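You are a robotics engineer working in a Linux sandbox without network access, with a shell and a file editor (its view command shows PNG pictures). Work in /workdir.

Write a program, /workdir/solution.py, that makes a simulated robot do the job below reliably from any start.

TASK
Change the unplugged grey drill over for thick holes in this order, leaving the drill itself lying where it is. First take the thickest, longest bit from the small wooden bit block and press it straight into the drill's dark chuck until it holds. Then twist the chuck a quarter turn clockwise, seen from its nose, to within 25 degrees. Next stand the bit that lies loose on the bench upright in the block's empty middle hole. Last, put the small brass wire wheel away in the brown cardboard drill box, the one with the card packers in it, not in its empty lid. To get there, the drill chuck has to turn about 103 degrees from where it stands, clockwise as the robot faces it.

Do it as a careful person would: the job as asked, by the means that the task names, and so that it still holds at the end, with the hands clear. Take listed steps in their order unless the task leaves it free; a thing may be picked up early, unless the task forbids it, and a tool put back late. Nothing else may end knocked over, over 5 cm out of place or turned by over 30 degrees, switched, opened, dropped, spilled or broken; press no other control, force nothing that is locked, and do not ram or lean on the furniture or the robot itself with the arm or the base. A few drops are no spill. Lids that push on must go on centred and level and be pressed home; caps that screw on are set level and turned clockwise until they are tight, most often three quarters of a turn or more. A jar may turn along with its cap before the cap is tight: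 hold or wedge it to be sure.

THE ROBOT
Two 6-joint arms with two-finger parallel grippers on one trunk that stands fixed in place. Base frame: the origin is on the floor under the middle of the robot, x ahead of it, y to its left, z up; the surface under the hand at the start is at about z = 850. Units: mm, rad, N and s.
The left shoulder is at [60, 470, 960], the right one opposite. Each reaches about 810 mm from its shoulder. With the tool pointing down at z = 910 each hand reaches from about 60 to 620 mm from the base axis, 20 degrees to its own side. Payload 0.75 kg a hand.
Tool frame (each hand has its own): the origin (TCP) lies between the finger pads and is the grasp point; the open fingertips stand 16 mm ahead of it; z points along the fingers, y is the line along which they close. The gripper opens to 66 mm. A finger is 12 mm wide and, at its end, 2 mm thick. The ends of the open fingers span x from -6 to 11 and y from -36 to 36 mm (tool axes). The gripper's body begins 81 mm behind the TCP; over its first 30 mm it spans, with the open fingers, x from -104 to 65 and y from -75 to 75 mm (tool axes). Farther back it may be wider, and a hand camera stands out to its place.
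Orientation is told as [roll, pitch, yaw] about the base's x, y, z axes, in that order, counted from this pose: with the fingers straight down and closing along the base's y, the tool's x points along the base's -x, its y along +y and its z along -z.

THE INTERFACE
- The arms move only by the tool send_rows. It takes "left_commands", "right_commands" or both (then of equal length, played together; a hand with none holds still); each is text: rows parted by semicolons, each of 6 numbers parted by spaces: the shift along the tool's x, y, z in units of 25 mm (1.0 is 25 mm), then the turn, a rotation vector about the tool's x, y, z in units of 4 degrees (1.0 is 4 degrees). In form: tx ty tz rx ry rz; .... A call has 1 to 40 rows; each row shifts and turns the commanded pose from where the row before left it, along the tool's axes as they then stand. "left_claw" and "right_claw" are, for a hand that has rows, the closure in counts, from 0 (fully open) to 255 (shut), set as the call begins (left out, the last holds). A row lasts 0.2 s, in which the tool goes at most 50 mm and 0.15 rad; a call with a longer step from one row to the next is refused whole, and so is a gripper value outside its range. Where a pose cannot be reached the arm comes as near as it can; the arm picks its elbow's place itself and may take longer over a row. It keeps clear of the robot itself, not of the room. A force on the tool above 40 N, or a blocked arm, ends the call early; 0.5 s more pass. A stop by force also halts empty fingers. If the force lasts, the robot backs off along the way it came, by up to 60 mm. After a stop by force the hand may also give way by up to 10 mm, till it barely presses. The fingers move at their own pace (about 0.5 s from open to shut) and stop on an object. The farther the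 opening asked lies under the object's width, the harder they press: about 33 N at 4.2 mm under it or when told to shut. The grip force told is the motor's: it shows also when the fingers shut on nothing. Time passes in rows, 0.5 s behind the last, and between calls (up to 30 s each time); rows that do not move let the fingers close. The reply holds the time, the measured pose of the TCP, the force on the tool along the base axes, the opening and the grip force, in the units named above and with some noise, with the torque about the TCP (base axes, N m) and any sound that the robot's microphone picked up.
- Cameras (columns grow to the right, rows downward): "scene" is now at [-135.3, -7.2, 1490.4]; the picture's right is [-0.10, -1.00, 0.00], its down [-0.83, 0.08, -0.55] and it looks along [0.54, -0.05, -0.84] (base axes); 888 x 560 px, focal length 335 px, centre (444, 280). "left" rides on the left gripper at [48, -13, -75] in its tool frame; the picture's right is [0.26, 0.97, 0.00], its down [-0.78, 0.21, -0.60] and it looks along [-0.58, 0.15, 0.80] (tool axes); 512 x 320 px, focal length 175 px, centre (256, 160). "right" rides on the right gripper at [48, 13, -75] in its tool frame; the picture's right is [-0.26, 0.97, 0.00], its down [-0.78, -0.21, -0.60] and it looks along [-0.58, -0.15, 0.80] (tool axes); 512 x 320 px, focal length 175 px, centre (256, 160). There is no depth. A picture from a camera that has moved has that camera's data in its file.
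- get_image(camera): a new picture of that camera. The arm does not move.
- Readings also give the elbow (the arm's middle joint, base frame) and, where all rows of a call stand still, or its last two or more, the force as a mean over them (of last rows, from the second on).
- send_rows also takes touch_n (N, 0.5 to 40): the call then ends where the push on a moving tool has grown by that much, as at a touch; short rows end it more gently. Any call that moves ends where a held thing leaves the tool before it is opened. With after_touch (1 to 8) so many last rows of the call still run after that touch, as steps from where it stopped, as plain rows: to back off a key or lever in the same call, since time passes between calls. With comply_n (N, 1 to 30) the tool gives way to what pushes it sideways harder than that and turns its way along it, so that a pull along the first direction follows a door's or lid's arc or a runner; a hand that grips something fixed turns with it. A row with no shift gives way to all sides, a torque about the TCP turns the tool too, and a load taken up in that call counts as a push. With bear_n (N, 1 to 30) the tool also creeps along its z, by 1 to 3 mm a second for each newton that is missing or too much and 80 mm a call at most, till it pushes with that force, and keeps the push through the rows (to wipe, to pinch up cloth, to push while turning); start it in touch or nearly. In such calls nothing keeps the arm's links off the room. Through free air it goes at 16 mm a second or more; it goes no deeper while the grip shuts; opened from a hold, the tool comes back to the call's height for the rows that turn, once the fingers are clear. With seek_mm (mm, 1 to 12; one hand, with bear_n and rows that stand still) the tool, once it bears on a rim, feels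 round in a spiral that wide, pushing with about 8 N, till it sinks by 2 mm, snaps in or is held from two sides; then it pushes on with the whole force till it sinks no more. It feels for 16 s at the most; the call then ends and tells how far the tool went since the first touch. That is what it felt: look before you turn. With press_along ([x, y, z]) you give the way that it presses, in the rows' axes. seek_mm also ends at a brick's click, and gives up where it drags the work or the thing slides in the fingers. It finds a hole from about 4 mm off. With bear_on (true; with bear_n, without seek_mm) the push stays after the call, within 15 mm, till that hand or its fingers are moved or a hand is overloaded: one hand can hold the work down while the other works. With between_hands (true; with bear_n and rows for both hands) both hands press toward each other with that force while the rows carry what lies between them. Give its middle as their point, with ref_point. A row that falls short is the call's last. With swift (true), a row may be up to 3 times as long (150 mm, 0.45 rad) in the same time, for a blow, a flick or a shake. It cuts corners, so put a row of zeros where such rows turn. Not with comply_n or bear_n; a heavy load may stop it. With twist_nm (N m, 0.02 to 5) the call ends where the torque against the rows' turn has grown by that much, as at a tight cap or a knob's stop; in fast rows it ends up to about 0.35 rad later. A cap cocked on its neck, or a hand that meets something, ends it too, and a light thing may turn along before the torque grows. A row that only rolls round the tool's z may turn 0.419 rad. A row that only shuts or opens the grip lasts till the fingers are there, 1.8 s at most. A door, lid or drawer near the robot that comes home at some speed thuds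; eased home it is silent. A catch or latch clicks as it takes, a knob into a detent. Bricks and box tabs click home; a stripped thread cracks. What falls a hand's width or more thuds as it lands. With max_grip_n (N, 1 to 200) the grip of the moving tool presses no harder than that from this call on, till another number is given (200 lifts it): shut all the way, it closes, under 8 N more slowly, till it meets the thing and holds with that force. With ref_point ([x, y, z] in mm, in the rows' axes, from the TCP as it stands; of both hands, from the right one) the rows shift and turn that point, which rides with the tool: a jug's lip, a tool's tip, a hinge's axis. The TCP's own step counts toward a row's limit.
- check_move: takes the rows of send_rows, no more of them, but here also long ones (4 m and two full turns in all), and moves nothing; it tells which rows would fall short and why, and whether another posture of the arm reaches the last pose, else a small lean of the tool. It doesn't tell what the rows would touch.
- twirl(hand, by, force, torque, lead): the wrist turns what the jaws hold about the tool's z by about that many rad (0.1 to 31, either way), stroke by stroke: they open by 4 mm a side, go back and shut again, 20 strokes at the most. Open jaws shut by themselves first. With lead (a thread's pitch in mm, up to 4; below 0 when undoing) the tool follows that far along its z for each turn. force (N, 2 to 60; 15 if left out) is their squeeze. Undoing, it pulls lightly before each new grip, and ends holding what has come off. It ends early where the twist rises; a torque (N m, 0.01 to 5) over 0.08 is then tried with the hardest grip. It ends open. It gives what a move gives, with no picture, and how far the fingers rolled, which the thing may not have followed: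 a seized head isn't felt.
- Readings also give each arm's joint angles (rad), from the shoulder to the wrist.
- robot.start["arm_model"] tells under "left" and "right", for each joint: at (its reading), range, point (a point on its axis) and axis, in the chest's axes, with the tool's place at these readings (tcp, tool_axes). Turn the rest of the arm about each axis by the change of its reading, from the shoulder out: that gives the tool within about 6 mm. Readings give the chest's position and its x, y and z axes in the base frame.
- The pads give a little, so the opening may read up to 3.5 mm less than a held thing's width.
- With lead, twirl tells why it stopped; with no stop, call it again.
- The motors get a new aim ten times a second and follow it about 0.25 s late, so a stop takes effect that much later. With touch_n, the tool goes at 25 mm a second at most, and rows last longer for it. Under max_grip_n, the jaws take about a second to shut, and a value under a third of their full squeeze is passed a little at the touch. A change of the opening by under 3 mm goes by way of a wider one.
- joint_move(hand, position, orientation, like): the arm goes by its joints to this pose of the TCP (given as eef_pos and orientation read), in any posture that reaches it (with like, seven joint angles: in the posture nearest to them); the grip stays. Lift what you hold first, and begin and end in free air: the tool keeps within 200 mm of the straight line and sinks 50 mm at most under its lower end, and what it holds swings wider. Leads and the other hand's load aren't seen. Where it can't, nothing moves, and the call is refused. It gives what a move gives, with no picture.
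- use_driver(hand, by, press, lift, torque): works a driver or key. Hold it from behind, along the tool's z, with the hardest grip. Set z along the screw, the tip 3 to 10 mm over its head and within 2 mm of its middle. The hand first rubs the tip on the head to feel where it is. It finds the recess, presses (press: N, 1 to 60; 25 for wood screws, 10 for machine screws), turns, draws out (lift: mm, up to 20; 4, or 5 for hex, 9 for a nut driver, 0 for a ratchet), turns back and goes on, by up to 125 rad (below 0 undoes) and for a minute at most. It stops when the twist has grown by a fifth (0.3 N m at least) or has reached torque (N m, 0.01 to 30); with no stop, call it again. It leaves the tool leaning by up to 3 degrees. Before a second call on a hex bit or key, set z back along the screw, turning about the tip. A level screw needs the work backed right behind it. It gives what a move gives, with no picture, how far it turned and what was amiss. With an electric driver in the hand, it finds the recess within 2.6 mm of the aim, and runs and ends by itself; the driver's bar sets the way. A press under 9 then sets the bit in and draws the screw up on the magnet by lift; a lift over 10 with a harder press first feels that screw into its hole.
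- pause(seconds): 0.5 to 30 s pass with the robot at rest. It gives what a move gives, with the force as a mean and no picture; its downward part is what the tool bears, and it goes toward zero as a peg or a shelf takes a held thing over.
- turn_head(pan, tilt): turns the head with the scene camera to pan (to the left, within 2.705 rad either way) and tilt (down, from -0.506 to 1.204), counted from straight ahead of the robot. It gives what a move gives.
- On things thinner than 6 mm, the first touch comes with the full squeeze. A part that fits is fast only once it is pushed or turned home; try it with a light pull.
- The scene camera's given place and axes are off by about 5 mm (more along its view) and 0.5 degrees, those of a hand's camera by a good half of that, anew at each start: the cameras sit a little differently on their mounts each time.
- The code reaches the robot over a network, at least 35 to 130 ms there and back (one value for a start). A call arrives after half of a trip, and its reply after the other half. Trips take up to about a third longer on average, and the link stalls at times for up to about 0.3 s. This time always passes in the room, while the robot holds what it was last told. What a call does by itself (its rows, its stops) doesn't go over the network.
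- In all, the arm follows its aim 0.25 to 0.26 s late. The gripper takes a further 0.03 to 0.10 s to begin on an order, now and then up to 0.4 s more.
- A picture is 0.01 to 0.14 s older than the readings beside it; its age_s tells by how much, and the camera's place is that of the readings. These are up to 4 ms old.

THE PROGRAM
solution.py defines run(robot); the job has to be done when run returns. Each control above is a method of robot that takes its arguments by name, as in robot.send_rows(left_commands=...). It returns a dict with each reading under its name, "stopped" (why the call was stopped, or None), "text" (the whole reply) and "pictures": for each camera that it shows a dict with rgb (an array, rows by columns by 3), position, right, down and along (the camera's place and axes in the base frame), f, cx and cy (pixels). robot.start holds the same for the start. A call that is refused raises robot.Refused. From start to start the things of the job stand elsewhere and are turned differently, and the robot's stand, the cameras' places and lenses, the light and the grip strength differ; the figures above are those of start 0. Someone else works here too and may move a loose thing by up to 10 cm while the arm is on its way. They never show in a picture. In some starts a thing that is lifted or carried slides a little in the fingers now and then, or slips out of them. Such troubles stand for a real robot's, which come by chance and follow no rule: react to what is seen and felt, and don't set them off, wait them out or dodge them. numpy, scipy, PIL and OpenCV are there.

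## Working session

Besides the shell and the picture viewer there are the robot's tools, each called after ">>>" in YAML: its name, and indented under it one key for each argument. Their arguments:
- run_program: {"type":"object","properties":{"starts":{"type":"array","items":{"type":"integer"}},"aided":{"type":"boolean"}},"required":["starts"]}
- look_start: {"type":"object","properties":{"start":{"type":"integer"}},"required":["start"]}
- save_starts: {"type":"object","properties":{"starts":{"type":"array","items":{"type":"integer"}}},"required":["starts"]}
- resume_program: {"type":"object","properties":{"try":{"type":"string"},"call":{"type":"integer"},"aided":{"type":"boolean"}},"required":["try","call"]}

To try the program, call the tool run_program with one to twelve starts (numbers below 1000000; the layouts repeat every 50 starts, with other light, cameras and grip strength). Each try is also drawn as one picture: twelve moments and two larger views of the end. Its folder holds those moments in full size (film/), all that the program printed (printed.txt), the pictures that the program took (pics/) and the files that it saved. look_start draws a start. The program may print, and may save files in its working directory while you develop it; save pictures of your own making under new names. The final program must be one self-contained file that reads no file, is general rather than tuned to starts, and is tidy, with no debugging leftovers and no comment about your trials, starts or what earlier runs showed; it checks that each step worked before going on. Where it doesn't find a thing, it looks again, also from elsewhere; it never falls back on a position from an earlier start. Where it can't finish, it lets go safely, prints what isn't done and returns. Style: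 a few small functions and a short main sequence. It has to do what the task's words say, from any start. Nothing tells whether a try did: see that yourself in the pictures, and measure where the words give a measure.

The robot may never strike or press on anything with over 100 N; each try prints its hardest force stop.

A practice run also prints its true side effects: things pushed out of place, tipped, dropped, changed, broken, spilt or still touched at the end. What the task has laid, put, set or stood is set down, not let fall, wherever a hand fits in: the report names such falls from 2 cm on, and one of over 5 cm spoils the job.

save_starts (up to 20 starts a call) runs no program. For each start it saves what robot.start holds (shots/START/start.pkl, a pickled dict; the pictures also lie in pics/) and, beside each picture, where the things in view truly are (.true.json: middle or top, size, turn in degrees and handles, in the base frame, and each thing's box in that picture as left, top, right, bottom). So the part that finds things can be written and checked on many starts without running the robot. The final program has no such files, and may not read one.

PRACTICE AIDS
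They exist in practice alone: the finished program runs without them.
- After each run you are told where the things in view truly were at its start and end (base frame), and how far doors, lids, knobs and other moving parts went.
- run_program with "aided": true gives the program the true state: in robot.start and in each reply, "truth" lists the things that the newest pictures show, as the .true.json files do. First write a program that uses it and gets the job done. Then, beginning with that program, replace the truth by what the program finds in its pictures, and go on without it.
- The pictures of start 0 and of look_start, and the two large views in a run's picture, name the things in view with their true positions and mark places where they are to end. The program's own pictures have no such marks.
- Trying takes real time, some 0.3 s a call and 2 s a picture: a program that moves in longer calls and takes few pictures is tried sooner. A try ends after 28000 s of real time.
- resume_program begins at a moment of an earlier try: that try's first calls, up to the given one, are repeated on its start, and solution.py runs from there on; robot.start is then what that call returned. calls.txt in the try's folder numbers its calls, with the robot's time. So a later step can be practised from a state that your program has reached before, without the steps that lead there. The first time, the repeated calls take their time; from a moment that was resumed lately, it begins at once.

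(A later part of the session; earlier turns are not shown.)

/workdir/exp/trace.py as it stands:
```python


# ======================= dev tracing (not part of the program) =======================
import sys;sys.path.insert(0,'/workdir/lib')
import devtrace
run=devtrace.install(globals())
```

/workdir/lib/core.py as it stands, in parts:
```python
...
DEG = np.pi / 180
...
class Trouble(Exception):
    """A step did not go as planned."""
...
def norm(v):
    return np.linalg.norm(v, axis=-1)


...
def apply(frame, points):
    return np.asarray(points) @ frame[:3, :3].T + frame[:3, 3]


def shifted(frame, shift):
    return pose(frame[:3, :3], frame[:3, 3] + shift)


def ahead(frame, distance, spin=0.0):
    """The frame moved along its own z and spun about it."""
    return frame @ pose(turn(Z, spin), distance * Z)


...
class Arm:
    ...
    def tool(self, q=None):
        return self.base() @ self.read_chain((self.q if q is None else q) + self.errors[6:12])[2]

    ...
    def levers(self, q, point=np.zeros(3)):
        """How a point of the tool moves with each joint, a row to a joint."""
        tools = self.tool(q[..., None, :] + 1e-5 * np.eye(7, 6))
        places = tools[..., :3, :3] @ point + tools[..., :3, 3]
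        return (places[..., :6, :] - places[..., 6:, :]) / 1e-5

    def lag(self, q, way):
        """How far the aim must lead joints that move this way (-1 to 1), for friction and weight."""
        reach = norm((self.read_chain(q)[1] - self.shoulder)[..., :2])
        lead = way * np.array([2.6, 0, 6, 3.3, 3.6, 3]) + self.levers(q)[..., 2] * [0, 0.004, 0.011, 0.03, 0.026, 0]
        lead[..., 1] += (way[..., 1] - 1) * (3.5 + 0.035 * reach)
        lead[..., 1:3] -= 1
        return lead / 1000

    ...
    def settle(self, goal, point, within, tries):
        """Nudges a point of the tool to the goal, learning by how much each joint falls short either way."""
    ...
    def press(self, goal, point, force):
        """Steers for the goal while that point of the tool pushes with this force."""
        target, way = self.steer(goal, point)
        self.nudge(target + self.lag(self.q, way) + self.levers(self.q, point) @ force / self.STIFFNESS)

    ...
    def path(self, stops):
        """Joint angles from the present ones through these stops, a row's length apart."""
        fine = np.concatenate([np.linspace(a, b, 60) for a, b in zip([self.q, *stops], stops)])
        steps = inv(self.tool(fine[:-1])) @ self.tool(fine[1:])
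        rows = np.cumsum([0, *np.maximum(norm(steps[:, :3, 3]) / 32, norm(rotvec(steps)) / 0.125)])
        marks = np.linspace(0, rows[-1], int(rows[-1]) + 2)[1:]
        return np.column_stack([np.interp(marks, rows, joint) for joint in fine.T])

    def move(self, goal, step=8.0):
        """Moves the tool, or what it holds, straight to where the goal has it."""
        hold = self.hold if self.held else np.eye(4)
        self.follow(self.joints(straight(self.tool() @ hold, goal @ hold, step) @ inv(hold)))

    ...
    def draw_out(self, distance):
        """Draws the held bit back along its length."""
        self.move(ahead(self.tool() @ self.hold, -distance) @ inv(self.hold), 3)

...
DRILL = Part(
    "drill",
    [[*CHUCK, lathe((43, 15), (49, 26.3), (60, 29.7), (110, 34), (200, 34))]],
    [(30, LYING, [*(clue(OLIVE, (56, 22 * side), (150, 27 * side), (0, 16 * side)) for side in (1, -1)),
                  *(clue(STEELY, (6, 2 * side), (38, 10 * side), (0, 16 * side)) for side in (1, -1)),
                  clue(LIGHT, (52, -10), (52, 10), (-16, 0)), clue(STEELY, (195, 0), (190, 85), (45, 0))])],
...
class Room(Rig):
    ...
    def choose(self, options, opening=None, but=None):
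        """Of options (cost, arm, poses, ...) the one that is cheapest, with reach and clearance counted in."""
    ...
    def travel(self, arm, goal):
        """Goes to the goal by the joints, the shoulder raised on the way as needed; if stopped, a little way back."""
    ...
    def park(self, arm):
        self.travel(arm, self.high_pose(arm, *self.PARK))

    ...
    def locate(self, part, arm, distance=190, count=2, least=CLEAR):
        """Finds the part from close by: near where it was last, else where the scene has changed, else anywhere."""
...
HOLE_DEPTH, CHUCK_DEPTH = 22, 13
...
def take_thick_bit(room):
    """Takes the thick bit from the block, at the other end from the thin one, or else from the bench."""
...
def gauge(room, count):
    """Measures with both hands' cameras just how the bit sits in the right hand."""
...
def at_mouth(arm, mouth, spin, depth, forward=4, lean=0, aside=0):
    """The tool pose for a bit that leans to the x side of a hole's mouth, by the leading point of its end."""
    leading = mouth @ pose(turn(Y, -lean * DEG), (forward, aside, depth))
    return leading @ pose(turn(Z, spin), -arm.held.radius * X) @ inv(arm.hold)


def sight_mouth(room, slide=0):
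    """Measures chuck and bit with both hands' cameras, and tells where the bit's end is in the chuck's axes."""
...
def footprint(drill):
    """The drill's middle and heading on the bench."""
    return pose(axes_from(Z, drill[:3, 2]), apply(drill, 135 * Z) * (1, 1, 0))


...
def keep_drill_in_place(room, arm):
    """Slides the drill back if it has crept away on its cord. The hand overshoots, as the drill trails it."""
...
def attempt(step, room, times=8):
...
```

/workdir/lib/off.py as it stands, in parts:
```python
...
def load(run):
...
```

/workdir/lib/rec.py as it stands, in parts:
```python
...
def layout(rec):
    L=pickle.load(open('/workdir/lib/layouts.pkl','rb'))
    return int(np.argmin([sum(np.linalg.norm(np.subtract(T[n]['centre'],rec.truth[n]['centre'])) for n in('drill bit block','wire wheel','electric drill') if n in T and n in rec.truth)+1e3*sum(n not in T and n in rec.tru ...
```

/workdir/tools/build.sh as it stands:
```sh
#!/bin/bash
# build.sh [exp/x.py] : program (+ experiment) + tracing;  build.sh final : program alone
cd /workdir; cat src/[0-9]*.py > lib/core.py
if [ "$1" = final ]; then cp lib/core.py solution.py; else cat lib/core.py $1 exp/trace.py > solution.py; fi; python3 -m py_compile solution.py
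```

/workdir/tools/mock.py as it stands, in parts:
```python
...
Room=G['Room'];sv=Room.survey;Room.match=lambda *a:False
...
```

View /workdir/view/a.png

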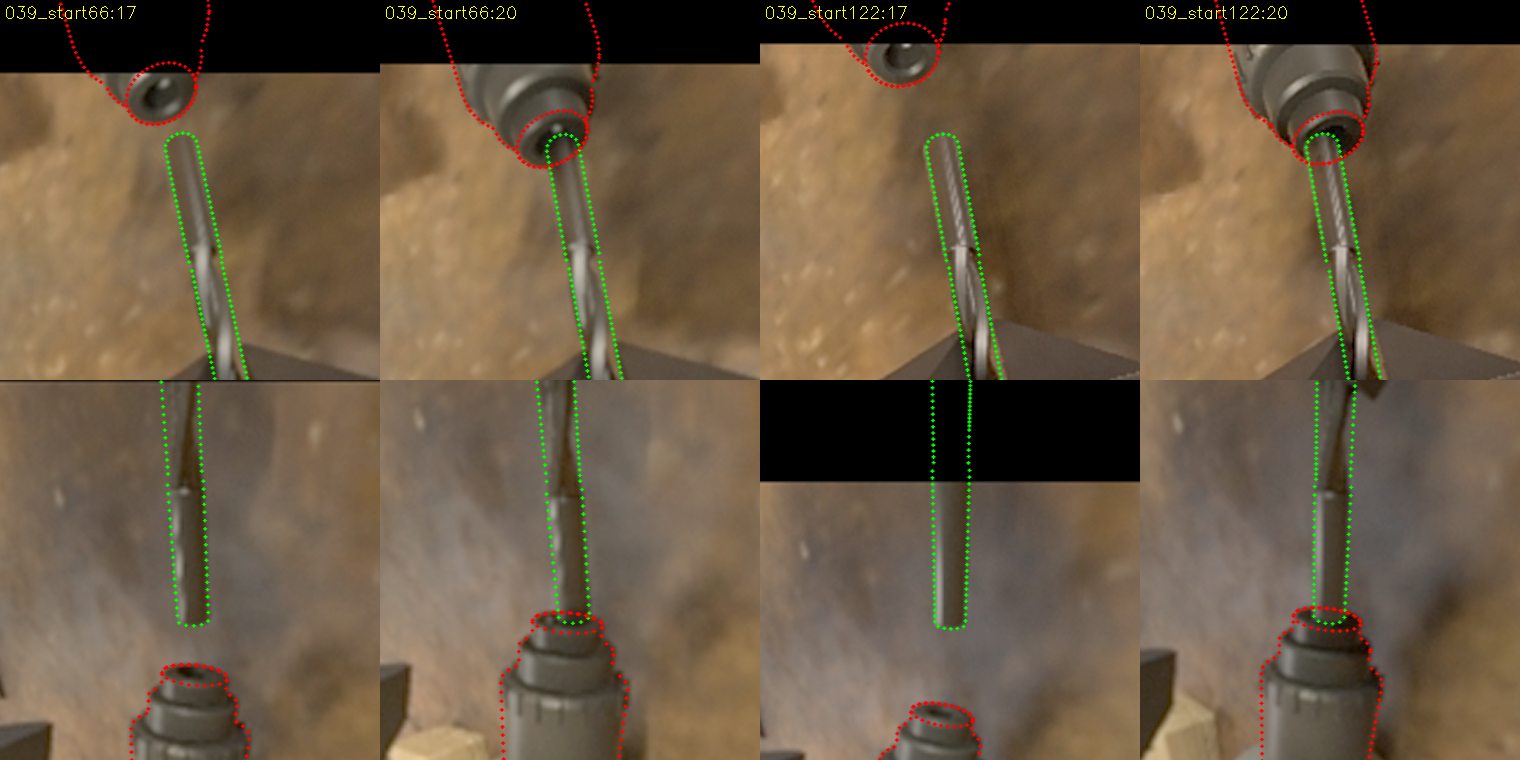

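```bash
cd /workdir; cat > /tmp/f.py <<'EOF'
import sys,glob,re;sys.path.insert(0,'/workdir/lib')
from off import *
np.set_printoptions(precision=1,formatter={'float':'{:5.1f}'.format})
for run in sys.argv[1:]:
    R,D=load(run);L=D['log'];a=R.right;St={s[0]:s for s in D['states']}
    P=[int(l[1:5]) for l in open(f'runs/{run}/out.txt') if 'press right' in l]
    tip=[f for f in D['extra']['fits'] if f['by']=='gauge'][0]['result'][:3,3]
    for n in P:
        if n-1 not in P and n+4 in P and n+1 in P:
            print(run,n)
            for i in range(n-2,n+2):
                q0=St[i][1][1][0];q1,aim,_=St[i+1][1][1]
                print('  ',L[i][0][:4],'lead',(aim-q0-a.lag(q0,np.zeros(6)))*1e3,'went',(q1-q0)*1e3,'tip',apply(a.tool(q1),tip)-apply(a.tool(q0),tip))
    print('band',(a.lag(q0,np.ones(6))-a.lag(q0,np.zeros(6)))*1e3);print(a.levers(q0,tip).T/100)
EOF
python3 /tmp/f.py 039_start66 039_start122
```

```text
039_start66 89
   join lead [ -4.4 -12.0  -8.8  -1.9  -3.8  -2.5] went [ -0.8  -0.6   0.2  -1.1  -1.3   0.4] tip [  0.5   0.1   0.4]
   join lead [-12.9   6.8  -7.9  -7.2  -3.2  -2.3] went [ -5.1   1.1  -2.1  -6.6 -11.4   3.9] tip [  3.3   1.9   0.7]
   join lead [ -7.9 -26.5  10.6   1.0  12.0  -8.9] went [ -3.6  -2.1   2.5   6.8   8.7 -15.3] tip [  1.1  -3.3  -0.2]
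   join lead [ -4.0 -27.6   8.1  -1.6   7.7   1.5] went [  0.2  -1.4   2.0   0.4   0.6   0.4] tip [ -0.2  -0.5   0.1]
039_start66 104
   join lead [  0.6 -19.0   9.0  -1.1 -10.4  -0.2] went [  0.2  -1.0   1.9  -0.1  -4.5   0.3] tip [ -0.3   0.7  -0.2]
   join lead [-13.5 -19.2   8.4  -7.0  -8.2  -3.0] went [ -2.4  -0.4   7.6  -2.9  -8.0   1.5] tip [  1.0  -0.7  -2.0]
   join lead [-11.3 -26.4  -7.8  -7.1   5.3  -8.8] went [ -0.7  -1.6   2.2   1.1  -1.3 -10.6] tip [  0.2   0.1   0.1]
   join lead [-11.5 -29.7   1.0  -5.6   7.7   0.6] went [ -2.5  -1.9  -0.8   0.1   1.0   1.6] tip [  1.3  -0.7   1.3]
039_start66 118
   join lead [  2.4 -23.3  -8.9  -2.4   3.5   0.0] went [  0.2  -0.1  -0.8  -1.4   0.9   1.3] tip [  0.1   0.1   0.6]
   join lead [-13.0   6.6  -9.5  -6.8  -7.1  -1.5] went [ -7.1  -0.3  -1.8   1.7  -9.5  -5.0] tip [  3.0   0.8   0.3]
   join lead [ -7.7 -24.7   0.1  -4.3   6.8   1.2] went [  0.3   0.5  -1.3   1.4   4.5  -3.3] tip [  0.0  -0.6   0.1]
   join lead [ -8.2 -26.9   4.3  -2.6   7.5   1.2] went [  0.3  -0.4  -0.4   1.2   5.1   3.0] tip [ -0.0  -1.2   0.3]
039_start66 181
   join lead [  1.9  -4.2  -5.5  -3.2  -4.4  -0.9] went [ -0.1   1.8  -5.1   1.3   2.8  -8.4] tip [  0.2   0.7   0.4]
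   join lead [-12.6   2.6  -1.8  -7.0  -5.3  -0.8] went [ -2.4  -2.0   2.7  -3.1  -7.3   1.1] tip [  1.6   0.6   0.5]
   join lead [-10.6 -24.6   3.9  -5.8   6.7   0.8] went [ -0.0   1.2  -2.7   1.8   7.9  -4.7] tip [ -0.1  -1.2   0.2]
   join lead [-11.1 -28.6  11.4  -7.1  -4.8  -0.4] went [ -0.0  -1.2   2.3  -0.7  -1.7   1.1] tip [  0.0  -0.1   0.0]
039_start66 195
   join lead [ -2.2 -24.7  -4.2  -2.7   3.9   0.4] went [ -0.2  -1.3  -0.7  -0.3   0.5   0.3] tip [  0.2   0.1   1.0]
   join lead [-12.9  13.2  -5.0  -7.0  -5.3  -1.2] went [ -2.4  -0.9   1.2  -1.5  -2.0   2.9] tip [  1.4  -0.5   0.3]
   join lead [-11.0 -10.3  -7.2  -6.8  -2.4  -1.0] went [ -0.5   0.6  -2.3   0.9  -0.3   3.0] tip [  0.2   0.2   0.1]
   join lead [-11.2 -27.9  10.6  -7.1   1.9  -3.7] went [ -2.2  -0.6   2.1   0.5   1.8  -1.8] tip [  1.0  -1.4  -0.3]
band [  2.6  22.6   6.0   3.3   3.6   3.0]
[[ -5.0  -0.1  -0.4  -1.3  -0.0  -0.1]
 [  2.9  -0.7  -2.3  -0.5  -2.4  -0.5]
 [  0.0  -5.4  -2.8  -2.0   0.5  -0.1]]
039_start122 90
   join lead [  4.1 -24.1  -8.8  -3.4  -3.8  -1.3] went [  1.7  -1.4   0.0  -1.7  -1.3   1.1] tip [ -0.5   0.9   0.9]
   join lead [-13.5   2.1  -6.4  -7.2  -1.5  -1.1] went [ -4.6   1.7  -3.8  -5.2  -0.4   1.7] tip [  3.1  -0.1   1.0]
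   join lead [ -8.4 -23.4   7.0  -4.6   7.1   1.2] went [ -3.8  -1.8   2.9  -1.7   2.7   0.6] tip [  1.9  -2.3   0.5]
   join lead [ -1.3 -25.1   7.4   0.8   6.2  -0.4] went [  1.6   0.3   1.5   0.4   4.2   1.5] tip [ -0.9  -1.1  -0.4]
039_start122 103
   join lead [ -3.9 -22.0  -8.3  -5.0  -4.8  -2.0] went [ -0.2  -0.5  -2.1  -3.0   0.5   0.5] tip [  0.6   0.6   1.3]
   join lead [-13.9  -5.4  -3.4  -5.6  -6.6  -6.0] went [ -1.9  -0.9  -1.4  -0.5  -4.3  -1.3] tip [  1.0   1.0   0.7]
   join lead [-12.5 -22.6   0.8  -4.8   6.4  -7.5] went [ -0.1  -0.7   0.9   0.1   0.4  -5.8] tip [  0.1  -0.1   0.2]
   join lead [-13.0 -25.8   8.3  -2.6   7.4   0.9] went [ -0.7  -4.7   6.5   0.2   0.3  -2.0] tip [ -0.0  -1.7   0.5]
039_start122 119
   join lead [ -0.6 -23.5  -5.8  -4.6   2.5  -0.1] went [ -1.2  -1.2  -1.4   3.6  -0.7  -3.4] tip [  0.2   0.2   0.4]
   join lead [-13.0  -0.3  -8.2  -7.5  -1.1  -1.2] went [ -6.0   0.8  -2.6  -3.9   2.3   0.1] tip [  3.5  -1.3   1.1]
   join lead [ -6.8 -22.5  -7.0  -5.6   4.0  -4.3] went [ -2.4   0.4  -1.0  -0.2   1.6  -9.9] tip [  1.4  -0.4   0.4]
   join lead [ -0.9 -25.5   7.5   0.5   7.8   1.8] went [  0.1  -1.1   1.2   0.3   1.3   1.5] tip [ -0.1  -0.6   0.2]
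band [  2.6  20.6   6.0   3.3   3.6   3.0]
[[ -4.6  -0.2  -0.6  -1.4   0.2  -0.1]
 [  2.9  -0.8  -2.9  -0.6  -2.3  -0.4]
 [  0.0  -5.1  -2.9  -1.7   0.5  -0.1]]
```

```bash
cd /workdir; cat > exp/e18.py <<'EOF'


VAR={
 'A':(0,[(3,0,9),(4.5,0,9),(5.5,1,9),(5.5,-1,9),(4.5,0,9)]),
 'B':(0,[(3,0,9),(3.5,2.2,9),(4,-2.2,9),(4.7,2.2,9),(5.4,-2.2,9),(5.4,1,9),(4.5,0,9)]),
 'C':(0,[(1.5,0,18),(2.5,1.5,18),(4,-1.5,18),(5,1.5,18),(6,-1,18),(6,0,12),(5,0,6)]),
 'D':(90,[(1,0,18),(2.5,0,18),(4,0,18),(5,0,18),(5.5,0,18),(5.5,0,12),(4.5,0,6)]),
}
def episode(room,roll,side,steps):
    arm=room.right;spin=roll-side*DEG
    f0,_,l0=steps[0]
    arm.move(at_mouth(arm,ahead(room.places[DRILL],0,side*DEG),spin,-6,f0,l0),5)
    sight_mouth(room,4)
    chuck=room.places[DRILL];mouth=ahead(chuck,0,side*DEG)
    arm.settle(at_mouth(arm,mouth,spin,-1.5,f0,l0),arm.tip,.5,8)
    tr=[]
    for f,s,l in steps:
        p=apply(inv(chuck)@arm.tool(),arm.tip);tr.append('%.1f %.1f %.1f'%tuple(p))
        if p[2]>3.5:break
        arm.press(at_mouth(arm,mouth,spin,min(p[2]+l/14+2.7,6),f,l,s*(p[2]<1.2)),arm.tip,.4*chuck[:3,2])
    else: tr.append('%.1f %.1f %.1f'%tuple(apply(inv(chuck)@arm.tool(),arm.tip)))
    r=sight_mouth(room);m=(inv(chuck)@room.places[DRILL])[:3,3]
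    return ' | '.join(tr),r,m
def main(rec):
    from rec import layout
    k=layout(rec);print("layout",k);t0=time.time()
    room=Room(rec);arm=room.right
    attempt(look_round,room);take_thick_bit(room)
    def setup():
        room.locate(DRILL, room.left, 240)
        if room.home is None: room.home = room.places[DRILL]
        keep_drill_in_place(room, room.left)
        room.park(room.left)
        stops = (-20, 6, 9), (3, 5, 9), (CHUCK_DEPTH,)
        _, way, roll = room.choose([((roll - 0.5) ** 2, arm, [at_mouth(arm, room.places[DRILL], roll, *stop) for stop in stops], roll) for roll in np.arange(0, 50, 5) * DEG])
        room.travel(arm, way[0]);gauge(room, 1);sight_mouth(room,4)
        return roll
    roll=setup();names=list(VAR)
    for i in range(N):
        if time.time()-t0>SPAN:break
        v=names[(i+k)%len(names)]
        try:
            tr,r,m=episode(room,roll,*VAR[v]);print('EP',v,int(r[2]>2.3),tr,'=>',r.round(1),m.round(1))
            if 'snap' in room.sounds:break
            arm.move(shifted(arm.tool(),-(5+max(r[2],0))*room.places[DRILL][:3,2]),3)
            if norm((footprint(room.home)-footprint(room.places[DRILL]))[:3,3])>30:raise Trouble('astray')
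        except Trouble as e:
            print('TROUBLE',v,e);arm.draw_out(20);arm.move(shifted(arm.tool(),30*Z));roll=setup()
N,SPAN,LIMIT=24,1000,1400
EOF
tools/build.sh exp/e18.py; timeout 500 python3 tools/mock.py 025_start28 2>&1 | tail -5; grep -E "^EP|TROUBLE|END|Error" /tmp/mock/out.txt | head -6 | cut -c1-170
```

```text
    ~~~^^^^^^^^^^^^^^^^^^^^^^^^^^^^^^^^^^^^^^^^^^^^^^^^^^^^^^^^^^^^^^^^^^^^^^^^^^^^^^^^^^^^^^^^^^^^
  File "/workdir/lib/devtrace.py", line 6, in say
    def say(*a): print('[%4d %5.0f cpu%4.0f v%d]'%(len(S['rec'].log),S['rec'].t,time.process_time(),len(S['rec'].rig.views)),*a)
                                                                                                        ^^^^^^^^^^^^^^^^^^
AttributeError: 'NoneType' object has no attribute 'views'
NameError: name 'time' is not defined. Did you forget to import 'time'?
```

```bash
cd /workdir && cat exp/e18.py && cat tools/build.sh && wc -l src/*.py
```

```text
VAR={
 'A':(0,[(3,0,9),(4.5,0,9),(5.5,1,9),(5.5,-1,9),(4.5,0,9)]),
 'B':(0,[(3,0,9),(3.5,2.2,9),(4,-2.2,9),(4.7,2.2,9),(5.4,-2.2,9),(5.4,1,9),(4.5,0,9)]),
 'C':(0,[(1.5,0,18),(2.5,1.5,18),(4,-1.5,18),(5,1.5,18),(6,-1,18),(6,0,12),(5,0,6)]),
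 'D':(90,[(1,0,18),(2.5,0,18),(4,0,18),(5,0,18),(5.5,0,18),(5.5,0,12),(4.5,0,6)]),
}
def episode(room,roll,side,steps):
    arm=room.right;spin=roll-side*DEG
    f0,_,l0=steps[0]
    arm.move(at_mouth(arm,ahead(room.places[DRILL],0,side*DEG),spin,-6,f0,l0),5)
    sight_mouth(room,4)
    chuck=room.places[DRILL];mouth=ahead(chuck,0,side*DEG)
    arm.settle(at_mouth(arm,mouth,spin,-1.5,f0,l0),arm.tip,.5,8)
    tr=[]
    for f,s,l in steps:
        p=apply(inv(chuck)@arm.tool(),arm.tip);tr.append('%.1f %.1f %.1f'%tuple(p))
        if p[2]>3.5:break
        arm.press(at_mouth(arm,mouth,spin,min(p[2]+l/14+2.7,6),f,l,s*(p[2]<1.2)),arm.tip,.4*chuck[:3,2])
    else: tr.append('%.1f %.1f %.1f'%tuple(apply(inv(chuck)@arm.tool(),arm.tip)))
    r=sight_mouth(room);m=(inv(chuck)@room.places[DRILL])[:3,3]
    return ' | '.join(tr),r,m
def main(rec):
    from rec import layout
    k=layout(rec);print("layout",k);t0=time.time()
    room=Room(rec);arm=room.right
    attempt(look_round,room);take_thick_bit(room)
    def setup():
        room.locate(DRILL, room.left, 240)
        if room.home is None: room.home = room.places[DRILL]
        keep_drill_in_place(room, room.left)
        room.park(room.left)
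        stops = (-20, 6, 9), (3, 5, 9), (CHUCK_DEPTH,)
        _, way, roll = room.choose([((roll - 0.5) ** 2, arm, [at_mouth(arm, room.places[DRILL], roll, *stop) for stop in stops], roll) for roll in np.arange(0, 50, 5) * DEG])
        room.travel(arm, way[0]);gauge(room, 1);sight_mouth(room,4)
        return roll
    roll=setup();names=list(VAR)
    for i in range(N):
        if time.time()-t0>SPAN:break
        v=names[(i+k)%len(names)]
        try:
            tr,r,m=episode(room,roll,*VAR[v]);print('EP',v,int(r[2]>2.3),tr,'=>',r.round(1),m.round(1))
            if 'snap' in room.sounds:break
            arm.move(shifted(arm.tool(),-(5+max(r[2],0))*room.places[DRILL][:3,2]),3)
            if norm((footprint(room.home)-footprint(room.places[DRILL]))[:3,3])>30:raise Trouble('astray')
        except Trouble as e:
            print('TROUBLE',v,e);arm.draw_out(20);arm.move(shifted(arm.tool(),30*Z));roll=setup()
N,SPAN,LIMIT=24,1000,1400
#!/bin/bash
# build.sh [exp/x.py] : program (+ experiment) + tracing;  build.sh final : program alone
cd /workdir; cat src/[0-9]*.py > lib/core.py
if [ "$1" = final ]; then cp lib/core.py solution.py; else cat lib/core.py $1 exp/trace.py > solution.py; fi; python3 -m py_compile solution.py
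  113 src/00_head.py
  201 src/10_arm.py
  197 src/20_view.py
  242 src/30_parts.py
  204 src/40_room.py
  370 src/50_job.py
  106 src/90_main.py
 1433 total
```

```bash
cd /workdir && cat src/00_head.py src/10_arm.py src/20_view.py
```

```text
"""Change the drill over: thick bit into the chuck, twist the chuck, loose bit
into the block, wire wheel into the box.

The arms' readings are off by degrees, so the program first calibrates both arms
and all cameras against the grain of the bench. Everything is then measured by
fitting outlines of the known parts to the calibrated pictures.
"""
from copy import copy
from functools import cached_property, lru_cache
from itertools import product

import cv2
import numpy as np
from numpy.linalg import inv
from scipy import ndimage
from scipy.optimize import least_squares
from scipy.spatial import cKDTree
from scipy.spatial.transform import Rotation

X, Y, Z = np.eye(3)
DEG = np.pi / 180
BENCH = 850.0
AREA_CORNER, AREA_SIZE = np.array([120.0, -640.0]), (720, 1280)


class Trouble(Exception):
    """A step did not go as planned."""


class OutOfReach(Trouble):
    """No pose will do."""


# ---------------------------------------------------------------- geometry

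def norm(v):
    return np.linalg.norm(v, axis=-1)


def unit(v):
    return np.asarray(v) / norm(v)[..., None]


def turn(axis, angle=1.0):
    vectors = np.multiply.outer(angle, axis)
    return Rotation.from_rotvec(vectors.reshape(-1, 3)).as_matrix().reshape(vectors.shape + (3,))


def rotvec(matrix):
    return Rotation.from_matrix(matrix[..., :3, :3]).as_rotvec()


def heading(azimuth, elevation=0.0):
    return turn(Z, azimuth) @ turn(Y, -elevation) @ X


def pose(axes, origin):
    result = np.zeros(np.shape(axes)[:-2] + (4, 4))
    result[..., :3, :3], result[..., :3, 3], result[..., 3, 3] = axes, origin, 1
    return result


def apply(frame, points):
    return np.asarray(points) @ frame[:3, :3].T + frame[:3, 3]


def shifted(frame, shift):
    return pose(frame[:3, :3], frame[:3, 3] + shift)


def ahead(frame, distance, spin=0.0):
    """The frame moved along its own z and spun about it."""
    return frame @ pose(turn(Z, spin), distance * Z)


def about(point, rotation):
    return pose(rotation, point - rotation @ point)


def axes_from(z, x):
    """Right-handed axes with this z and with x as near to the given one as can be."""
    y = unit(np.cross(z, x))
    return np.column_stack([np.cross(y, unit(z)), y, unit(z)])


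def straight(start, end, step=20.0):
    """Poses along the straight way from start (left out) to end."""
    shift, spin = end[:3, 3] - start[:3, 3], rotvec(end @ inv(start))
    count = int(max(norm(shift), 300 * norm(spin)) / step) + 1
    share = np.arange(1, count + 1) / count
    return pose(turn(spin, share) @ start[:3, :3], start[:3, 3] + np.outer(share, shift))


def span(start, end, step):
    return np.linspace(start, end, int(np.max(np.abs(np.subtract(end, start))) / step) + 2)


def taper(near, far, step=15.0):
    """Points all through a tapered block, each end given as (z, x from, x to, y from, y to)."""
    return np.array([(x, y, z) for z, x0, x1, y0, y1 in span(near, far, step)
                     for x in span(x0, x1, step) for y in span(y0, y1, step)])


def brick(xs, ys, zs, step=15.0):
    return taper((zs[0], *xs, *ys), (zs[1], *xs, *ys), step)


def lathe(*profile):
    """Points on a convex round piece, given by (z, radius) pairs."""
    levels = np.concatenate([span(a, b, 6) for a, b in zip(profile, profile[1:])])
    ring = heading(np.arange(24) * 15 * DEG)
    return np.concatenate([z * Z + radius * ring for z, radius in levels])


# -------------------------------------------------------------------- arms

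APPROACH = 50


class Arm:
    """One arm. Poses are true ones; joint angles are those that the motors read."""

    FINGERS_DOWN = np.diag([-1.0, 1.0, -1.0])
    STIFFNESS = np.array([130, 90, 330, 60, 60, 20]) * 1000.0
    FINGER = [taper((15.5, -2.5, 8, 0, 2.5), (-30, -15, 20.5, 3, 23), 5),
              taper((-30, -15, 20.5, 3, 23), (-80, -28, 34, 6, 30), 12)]
    BODY = [brick((-32, 32), (-75, 75), (-125, -80)), brick((-112, -40), (-22, 22), (-155, -81)),
            brick((38, 65), (-28, 28), (-112, -80)), lathe((-125, 35), (-230, 38))[::5]]

    def __init__(self, robot, name, call):
        self.name, self.call = name, call
        model = robot.start["arm_model"][name]
        chest = np.round(robot.start["chest position"])
        joints = np.array(model["point"])[[1, 3, 5]] + chest
        tool = pose(proper(np.transpose(model["tool_axes"])), model["tcp"] + chest)
        self.shoulder = joints[0]
        self.links = norm(np.diff([*joints, tool[:3, 3]], axis=0))
        self.mount = inv(tool) @ camera_pose(robot.start["pictures"][name])
        self.errors = np.zeros(18)  # of the base (6), the joints' zeros (6), the camera (6)
        self.q = self.read_joints(tool)
        self.aim, self.command = self.q, tool
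        real = [0, 1, 3, 4, 5, 6]
        self.limits = np.array(model["range"])[real]
        self.limits[1:3] += (self.q - np.array(model["at"])[real])[1:3, None]
        self.limits[2, 0], self.limits[4] = 0.3, (0.3, 1.95)
        self.width, self.angles = robot.start[name + "_width"], model["at"]
        self.held = self.hold = None  # the part in the fingers, and its pose in the tool frame

    @property
    def tip(self):
        """The end of the held bit's shank, in the tool frame."""
        return self.hold[:3, 3]

    def read_chain(self, q):
        """Elbow, wrist and tool pose as the readings have them."""
        upper = turn(Z, q[..., 0]) @ turn(Y, q[..., 1])
        fore = upper @ turn(Y, q[..., 2])
        hand = fore @ turn(Z, q[..., 3]) @ turn(Y, q[..., 4]) @ turn(Z, q[..., 5])
        elbow = self.shoulder + self.links[0] * upper[..., 2]
        wrist = elbow + self.links[1] * fore[..., 2]
        return elbow, wrist, pose(hand, wrist + self.links[2] * hand[..., 2])

    def read_joints(self, tool):
        upper, fore, hand = self.links
        w = tool[..., :3, 3] - hand * tool[..., :3, 2] - self.shoulder
        waist = np.arctan2(w[..., 1], w[..., 0])
        elbow = np.arccos(np.clip((norm(w) ** 2 - upper ** 2 - fore ** 2) / (2 * upper * fore), -1, 1))
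        lean = (np.arctan2(norm(w[..., :2]), w[..., 2])
                - np.arctan2(fore * np.sin(elbow), upper + fore * np.cos(elbow)))
        m = turn(Y, -lean - elbow) @ turn(Z, -waist) @ tool[..., :3, :3]
        return np.stack([waist, lean, elbow, np.arctan2(m[..., 1, 2], m[..., 0, 2]),
                         np.arccos(np.clip(m[..., 2, 2], -1, 1)),
                         np.arctan2(m[..., 2, 1], -m[..., 2, 0])], axis=-1)

    def base(self):
        return shifted(about(self.shoulder, turn(self.errors[3:6])), self.errors[:3])

    def tool(self, q=None):
        return self.base() @ self.read_chain((self.q if q is None else q) + self.errors[6:12])[2]

    def joints(self, tool):
        return self.read_joints(inv(self.base()) @ tool) - self.errors[6:12]

    def eye(self):
        """The camera's pose in the tool frame."""
        return self.mount @ pose(turn(self.errors[15:18]), self.errors[12:15])

    def hand(self, width):
        """The hand's convex pieces in the tool frame, fingers first."""
        return [(piece + width / 2 * Y) * (1, side, 1) for piece in self.FINGER for side in (1, -1)] + self.BODY

    def load(self):
        return [apply(self.hold, self.held.points[::3])] if self.held else []

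    def pieces(self, q, width):
        """The convex pieces of hand and forearm in the room."""
        elbow, wrist = apply(self.base(), self.read_chain(q + self.errors[6:12])[:2])
        forearm = apply(pose(axes_from(elbow - wrist, Y), wrist), lathe((0, 40), (self.links[1], 40))[::5])
        return [apply(self.tool(q), piece) for piece in self.hand(width)] + [forearm]

    def slack(self, q):
        """How far the joints are from the ends of their useful range."""
        return np.minimum(q - self.limits[:, 0], self.limits[:, 1] - q).min(axis=-1)

    def levers(self, q, point=np.zeros(3)):
        """How a point of the tool moves with each joint, a row to a joint."""
        tools = self.tool(q[..., None, :] + 1e-5 * np.eye(7, 6))
        places = tools[..., :3, :3] @ point + tools[..., :3, 3]
        return (places[..., :6, :] - places[..., 6:, :]) / 1e-5

    def lag(self, q, way):
        """How far the aim must lead joints that move this way (-1 to 1), for friction and weight."""
        reach = norm((self.read_chain(q)[1] - self.shoulder)[..., :2])
        lead = way * np.array([2.6, 0, 6, 3.3, 3.6, 3]) + self.levers(q)[..., 2] * [0, 0.004, 0.011, 0.03, 0.026, 0]
        lead[..., 1] += (way[..., 1] - 1) * (3.5 + 0.035 * reach)
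        lead[..., 1:3] -= 1
        return lead / 1000

    def note(self, reply):
        axes = Rotation.from_euler("xyz", reply[self.name + "_orientation"]).as_matrix()
        self.q = self.read_joints(pose(axes @ self.FINGERS_DOWN, reply[self.name + "_eef_pos"]))
        self.width, self.angles = reply[self.name + "_width"], reply[self.name + "_joint angles"]

    def send(self, aims, **options):
        """Plays joint aims, one to a row. Rows count in 0.1 mm and mrad; the rest is carried over."""
        rows = []
        for self.aim in np.array(aims):
            for goal in straight(self.command, self.read_chain(self.aim)[2], 44):
                step = inv(self.command) @ goal
                shift, spin = step[:3, 3].round(1), rotvec(step).round(3)
                self.command = self.command @ pose(turn(spin), shift)
                rows.append(" ".join(f"{v:.6f}" for v in [*shift / 25, *spin / (4 * DEG)]))
        for first in range(0, len(rows), 40):
            options[self.name + "_commands"] = ";".join(rows[first:first + 40])
            reply = self.call("send_rows", **options)
            if reply["stopped"]:
                self.aim, self.command = self.q, self.read_chain(self.q)[2]
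                raise Trouble(f"the {self.name} arm was stopped ({reply['stopped']})")

    def nudge(self, aim):
        """Sets a nearby joint aim outright, which is steadier than a row."""
        tool = self.read_chain(aim)[2]
        angles = Rotation.from_matrix(tool[:3, :3] @ self.FINGERS_DOWN).as_euler("xyz")
        try:
            self.call("joint_move", hand=self.name, position=list(tool[:3, 3]), orientation=list(angles),
                      like=list(self.angles))
            self.aim, self.command = aim, tool
        except Trouble:
            self.send([aim])
        if self.held and self.width < 2:
            raise Trouble(f"the {self.held.name} has slipped out of the fingers")

    def gap(self, goal, point):
        return apply(goal, point) - apply(self.tool(), point)

    def steer(self, goal, point):
        """The joint angles that bring a point of the tool to where a nearby goal has it, and each joint's way."""
        gap, levers = self.gap(goal, point), self.levers(self.q, point)
        change = self.joints(goal) - self.q
        change -= np.clip(change, -0.008, 0.008)
        change += (gap - change @ levers) @ np.linalg.pinv(levers)
        return self.q + change, np.clip(change / (np.abs(change).max() + 1e-9) * 4 * min(norm(gap), 1), -1, 1)

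    def settle(self, goal, point, within, tries):
        """Nudges a point of the tool to the goal, learning by how much each joint falls short either way."""
        short = np.zeros((2, 6))
        for _ in range(tries):
            if norm(self.gap(goal, point)) > within:
                target, way = self.steer(goal, point)
                ways = np.clip([-way, way], 0, 1)
                self.nudge(target + self.lag(self.q, way) + (ways * short).sum(axis=0))
                short += 0.5 * ways * np.clip(target - self.q, -0.004, 0.004)

    def press(self, goal, point, force):
        """Steers for the goal while that point of the tool pushes with this force."""
        target, way = self.steer(goal, point)
        self.nudge(target + self.lag(self.q, way) + self.levers(self.q, point) @ force / self.STIFFNESS)

    def relax(self):
        self.nudge(self.q + self.lag(self.q, np.zeros(6)))

    def follow(self, path):
        """Follows joint angles, leading each joint by its friction."""
        steps = np.diff([self.q, *path], axis=0)
        if np.abs(steps).max() > 1:
            raise Trouble(f"the {self.name} arm cannot go that way")
        aims = path + self.lag(path, np.clip(steps / 0.001, -1, 1))
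        self.send([*aims, aims[-1]])

    def path(self, stops):
        """Joint angles from the present ones through these stops, a row's length apart."""
        fine = np.concatenate([np.linspace(a, b, 60) for a, b in zip([self.q, *stops], stops)])
        steps = inv(self.tool(fine[:-1])) @ self.tool(fine[1:])
        rows = np.cumsum([0, *np.maximum(norm(steps[:, :3, 3]) / 32, norm(rotvec(steps)) / 0.125)])
        marks = np.linspace(0, rows[-1], int(rows[-1]) + 2)[1:]
        return np.column_stack([np.interp(marks, rows, joint) for joint in fine.T])

    def move(self, goal, step=8.0):
        """Moves the tool, or what it holds, straight to where the goal has it."""
        hold = self.hold if self.held else np.eye(4)
        self.follow(self.joints(straight(self.tool() @ hold, goal @ hold, step) @ inv(hold)))

    def grip(self, opening, force=200):
        """Sets the fingers, which lets go of what they held, and tells how wide they then stand."""
        self.held = None
        self.send([self.aim] * 3, max_grip_n=force, **{self.name + "_claw": round(255 * (1 - opening / 66))})
        return self.width

    def draw_out(self, distance):
        """Draws the held bit back along its length."""
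        self.move(ahead(self.tool() @ self.hold, -distance) @ inv(self.hold), 3)

    def withdraw(self):
        self.move(ahead(self.tool(), -APPROACH))

# ----------------------------------------------------------------- cameras

def proper(axes):
    return Rotation.from_matrix(axes).as_matrix()


def camera_pose(picture):
    axes = np.column_stack([picture["right"], picture["down"], picture["along"]])
    return pose(proper(axes), picture["position"])


def blur(image, sigma):
    return cv2.GaussianBlur(image, None, sigma)


def sample(image, pixels, method=cv2.INTER_LINEAR):
    """The image at these pixels, which come in rows and columns; zero outside of it."""
    return cv2.remap(image, np.float32(pixels), None, method)


class View:
    """A picture with the pose of its camera."""

    def __init__(self, picture, arm, arms):
        self.rgb, self.arm, self.f = np.asarray(picture["rgb"]), arm, picture["f"]
        self.lens = np.array([[self.f, 0, picture["cx"] - 0.5], [0, self.f, picture["cy"] - 0.5], Z])
        self.told = camera_pose(picture)
        self.pose = arm.tool() @ arm.eye() if arm else self.told
        self.hands = {each: (each.q, each.width) for each in arms}
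        self.matches = None

    @property
    def place(self):
        return self.pose[:3, 3]

    def project(self, points):
        seen = (np.asarray(points) - self.place) @ self.pose[:3, :3] @ self.lens.T
        return np.where(seen[..., 2:] > 5, seen[..., :2] / np.maximum(seen[..., 2:], 5), -1e3)

    def hit(self, pixels, height=BENCH):
        """Where the rays through these pixels reach the given height."""
        rays = np.insert(np.asarray(pixels, float), 2, 1, axis=-1) @ (self.pose[:3, :3] @ inv(self.lens)).T
        return self.place + rays * (height - self.place[2]) / rays[..., 2:]

    def from_above(self, image, height=BENCH):
        """The image laid onto a level plane, one pixel to a millimetre: columns are x, rows y."""
        plane = np.column_stack([X, Y, np.append(AREA_CORNER, height) - self.place])
        warp = self.lens @ self.pose[:3, :3].T @ plane
        flat = cv2.warpPerspective(image, warp, AREA_SIZE, flags=cv2.INTER_LINEAR | cv2.WARP_INVERSE_MAP)
        rows, columns = np.ogrid[:AREA_SIZE[1], :AREA_SIZE[0]]
        flat[warp[2, 0] * columns + warp[2, 1] * rows + warp[2, 2] <= 0] = 0
        return flat

    def riding(self, arm):
        """This view as seen from that arm's tool frame."""
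        view = copy(self)
        view.free, view.pose = self.free, inv(arm.tool(self.hands[arm][0])) @ self.pose
        return view

    def cover(self, pieces):
        """The pixels that these convex pieces take up."""
        mask = np.zeros(self.rgb.shape[:2], np.uint8)
        for piece in pieces:
            ahead = piece[(piece - self.place) @ self.pose[:3, 2] > 5]
            if len(ahead):
                cv2.fillConvexPoly(mask, cv2.convexHull(np.int32(self.project(ahead).round())), 1)
        return mask

    @cached_property
    def free(self):
        """One where the robot does not hide the room, else zero."""
        hidden = self.cover(piece for arm, state in self.hands.items()
                            for piece in arm.pieces(*state)[:4 if arm is self.arm else None])
        return np.float32(cv2.erode(1 - hidden, np.ones((7, 7)), borderValue=0))

    @property
    @lru_cache(16)
    def shades(self):
        """Lightness and two colour differences, scaled so that edges count alike in all three."""
        red, green, blue = cv2.split(np.sqrt(np.float32(self.rgb) + 4))
        return cv2.merge([green, 4 * (red - green), 3 * (green - blue)])

    @property
    @lru_cache(16)
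    def tints(self):
        """How olive, light, steely and edgy each pixel is, the bench being zero."""
        red, green, blue = cv2.split(blur(np.float32(self.rgb), 0.6))
        edges = norm(np.hypot(*np.gradient(blur(self.shades, 0.6), axis=(0, 1))))
        tints = cv2.merge([25 * (green - (red + blue) / 2) / (red + 15), 2 * np.log(green + 10),
                           8 * (1.08 * green - red) / (blur(red, 8) + 15), 2 * edges / (blur(edges, 4) + 0.2)])
        return tints - np.median(tints[red > 1.4 * blue + 6], axis=0)

    def grain(self):
        """Features of the bench's surface: their places, pixels and descriptors."""
        red, blue = self.rgb[..., 0].astype(float), self.rgb[..., 2]
        brown = cv2.morphologyEx(np.uint8(red > 1.4 * blue + 6), cv2.MORPH_CLOSE, np.ones((3, 3)))
        mask = cv2.erode(self.from_above(brown), np.ones((9, 9)))
        grey = self.from_above(cv2.cvtColor(self.rgb, cv2.COLOR_RGB2GRAY))
        keys, descriptors = cv2.SIFT_create(contrastThreshold=0.01).detectAndCompute(grey, mask)
        places = np.array([[*(key.pt + AREA_CORNER), BENCH] for key in keys]).reshape(-1, 3)
        return places, self.project(places), descriptors


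class Rig:
    """Both arms and the scene camera, calibrated against each other."""

    SCENE_SPREAD = np.repeat([5, 0.01], 3)
    ARM_SPREAD = np.repeat([4, 0.01, 0.015, 0.06, 3, 0.005], 3)

    def __init__(self, robot):
        self.robot, self.sounds = robot, ""
        self.arms = self.left, self.right = Arm(robot, "left", self.call), Arm(robot, "right", self.call)
        self.errors = np.zeros(42)
        self.views = []
        self.reference = self.reference_grain = None

    def call(self, control, **arguments):
        """Works a control, and notes the readings and sounds in its reply."""
        try:
            reply = getattr(self.robot, control)(**arguments)
        except self.robot.Refused as refusal:
            raise Trouble(refusal) from None
        for arm in self.arms:
            if arm.name + "_eef_pos" in reply:
                arm.note(reply)
        self.sounds += reply.get("heard", "")
        return reply

    def picture(self, arm=None):
        camera = arm.name if arm else "scene"
        self.views.append(View(self.call("get_image", camera=camera)["pictures"][camera], arm, self.arms))
        return self.views[-1]

    def scene(self):
        view = self.picture()
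        if self.reference is None:
            self.reference, self.reference_grain = view, view.grain()
        view.pose = self.reference.pose
        return view

    def look(self, arm):
        """A picture from a hand at rest, which also betters the calibration."""
        self.call("pause", seconds=0.5)
        view = self.picture(arm)
        if self.match(view):
            self.calibrate()
        return view

    def match(self, view):
        """Pairs the bench's grain in a hand's picture with that in the scene picture."""
        places, pixels, descriptors = view.grain()
        known_places, known_pixels, known = self.reference_grain
        if len(places) < 20:
            return False
        pairs = np.array([(a.queryIdx, a.trainIdx) for a, b in cv2.BFMatcher().knnMatch(descriptors, known, k=2)
                          if a.distance < 0.8 * b.distance
                          and norm(places[a.queryIdx] - known_places[a.trainIdx]) < 120])
        if len(pairs) < 20:
            return False
        agree = cv2.findHomography(places[pairs[:, 0], :2], known_places[pairs[:, 1], :2], cv2.RANSAC, 1.5)[1]
        pairs = pairs[agree.ravel() > 0]
        if len(pairs) < 20:
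            return False
        pairs = pairs[::len(pairs) // 150 + 1]
        view.matches = pixels[pairs[:, 0]], known_pixels[pairs[:, 1]]
        return True

    def assume(self, errors):
        """Places all views by these errors, which count in units of their usual spread."""
        scene = errors[:6] * self.SCENE_SPREAD
        for view in self.views:
            if view.arm is None:
                view.pose = self.reference.told @ pose(turn(scene[3:]), scene[:3])
        for arm, own in (self.left, errors[6:24]), (self.right, errors[24:]):
            arm.errors = own * self.ARM_SPREAD
            views = [view for view in self.views if view.arm is arm]
            if views:
                cameras = arm.tool(np.array([view.hands[arm][0] for view in views])) @ arm.eye()
                for view, camera in zip(views, cameras):
                    view.pose = camera

    def calibrate(self):
        def misfit(errors):
            self.assume(errors)
            gaps = [errors]
            for view in self.views:
                if view.matches:
                    seen = view.hit(view.matches[0])
                    blur = np.hypot(0.4, 0.2 * norm(seen - view.place) ** 2 / (view.place[2] - BENCH) / view.f)
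                    gap = (seen - self.reference.hit(view.matches[1]))[:, :2] / blur[:, None]
                    gaps.append((gap / (1 + gap ** 2) ** 0.25).ravel())
            return np.concatenate(gaps)

        self.errors = least_squares(misfit, self.errors, method="lm", ftol=1e-4, max_nfev=1500).x
        self.assume(self.errors)
```

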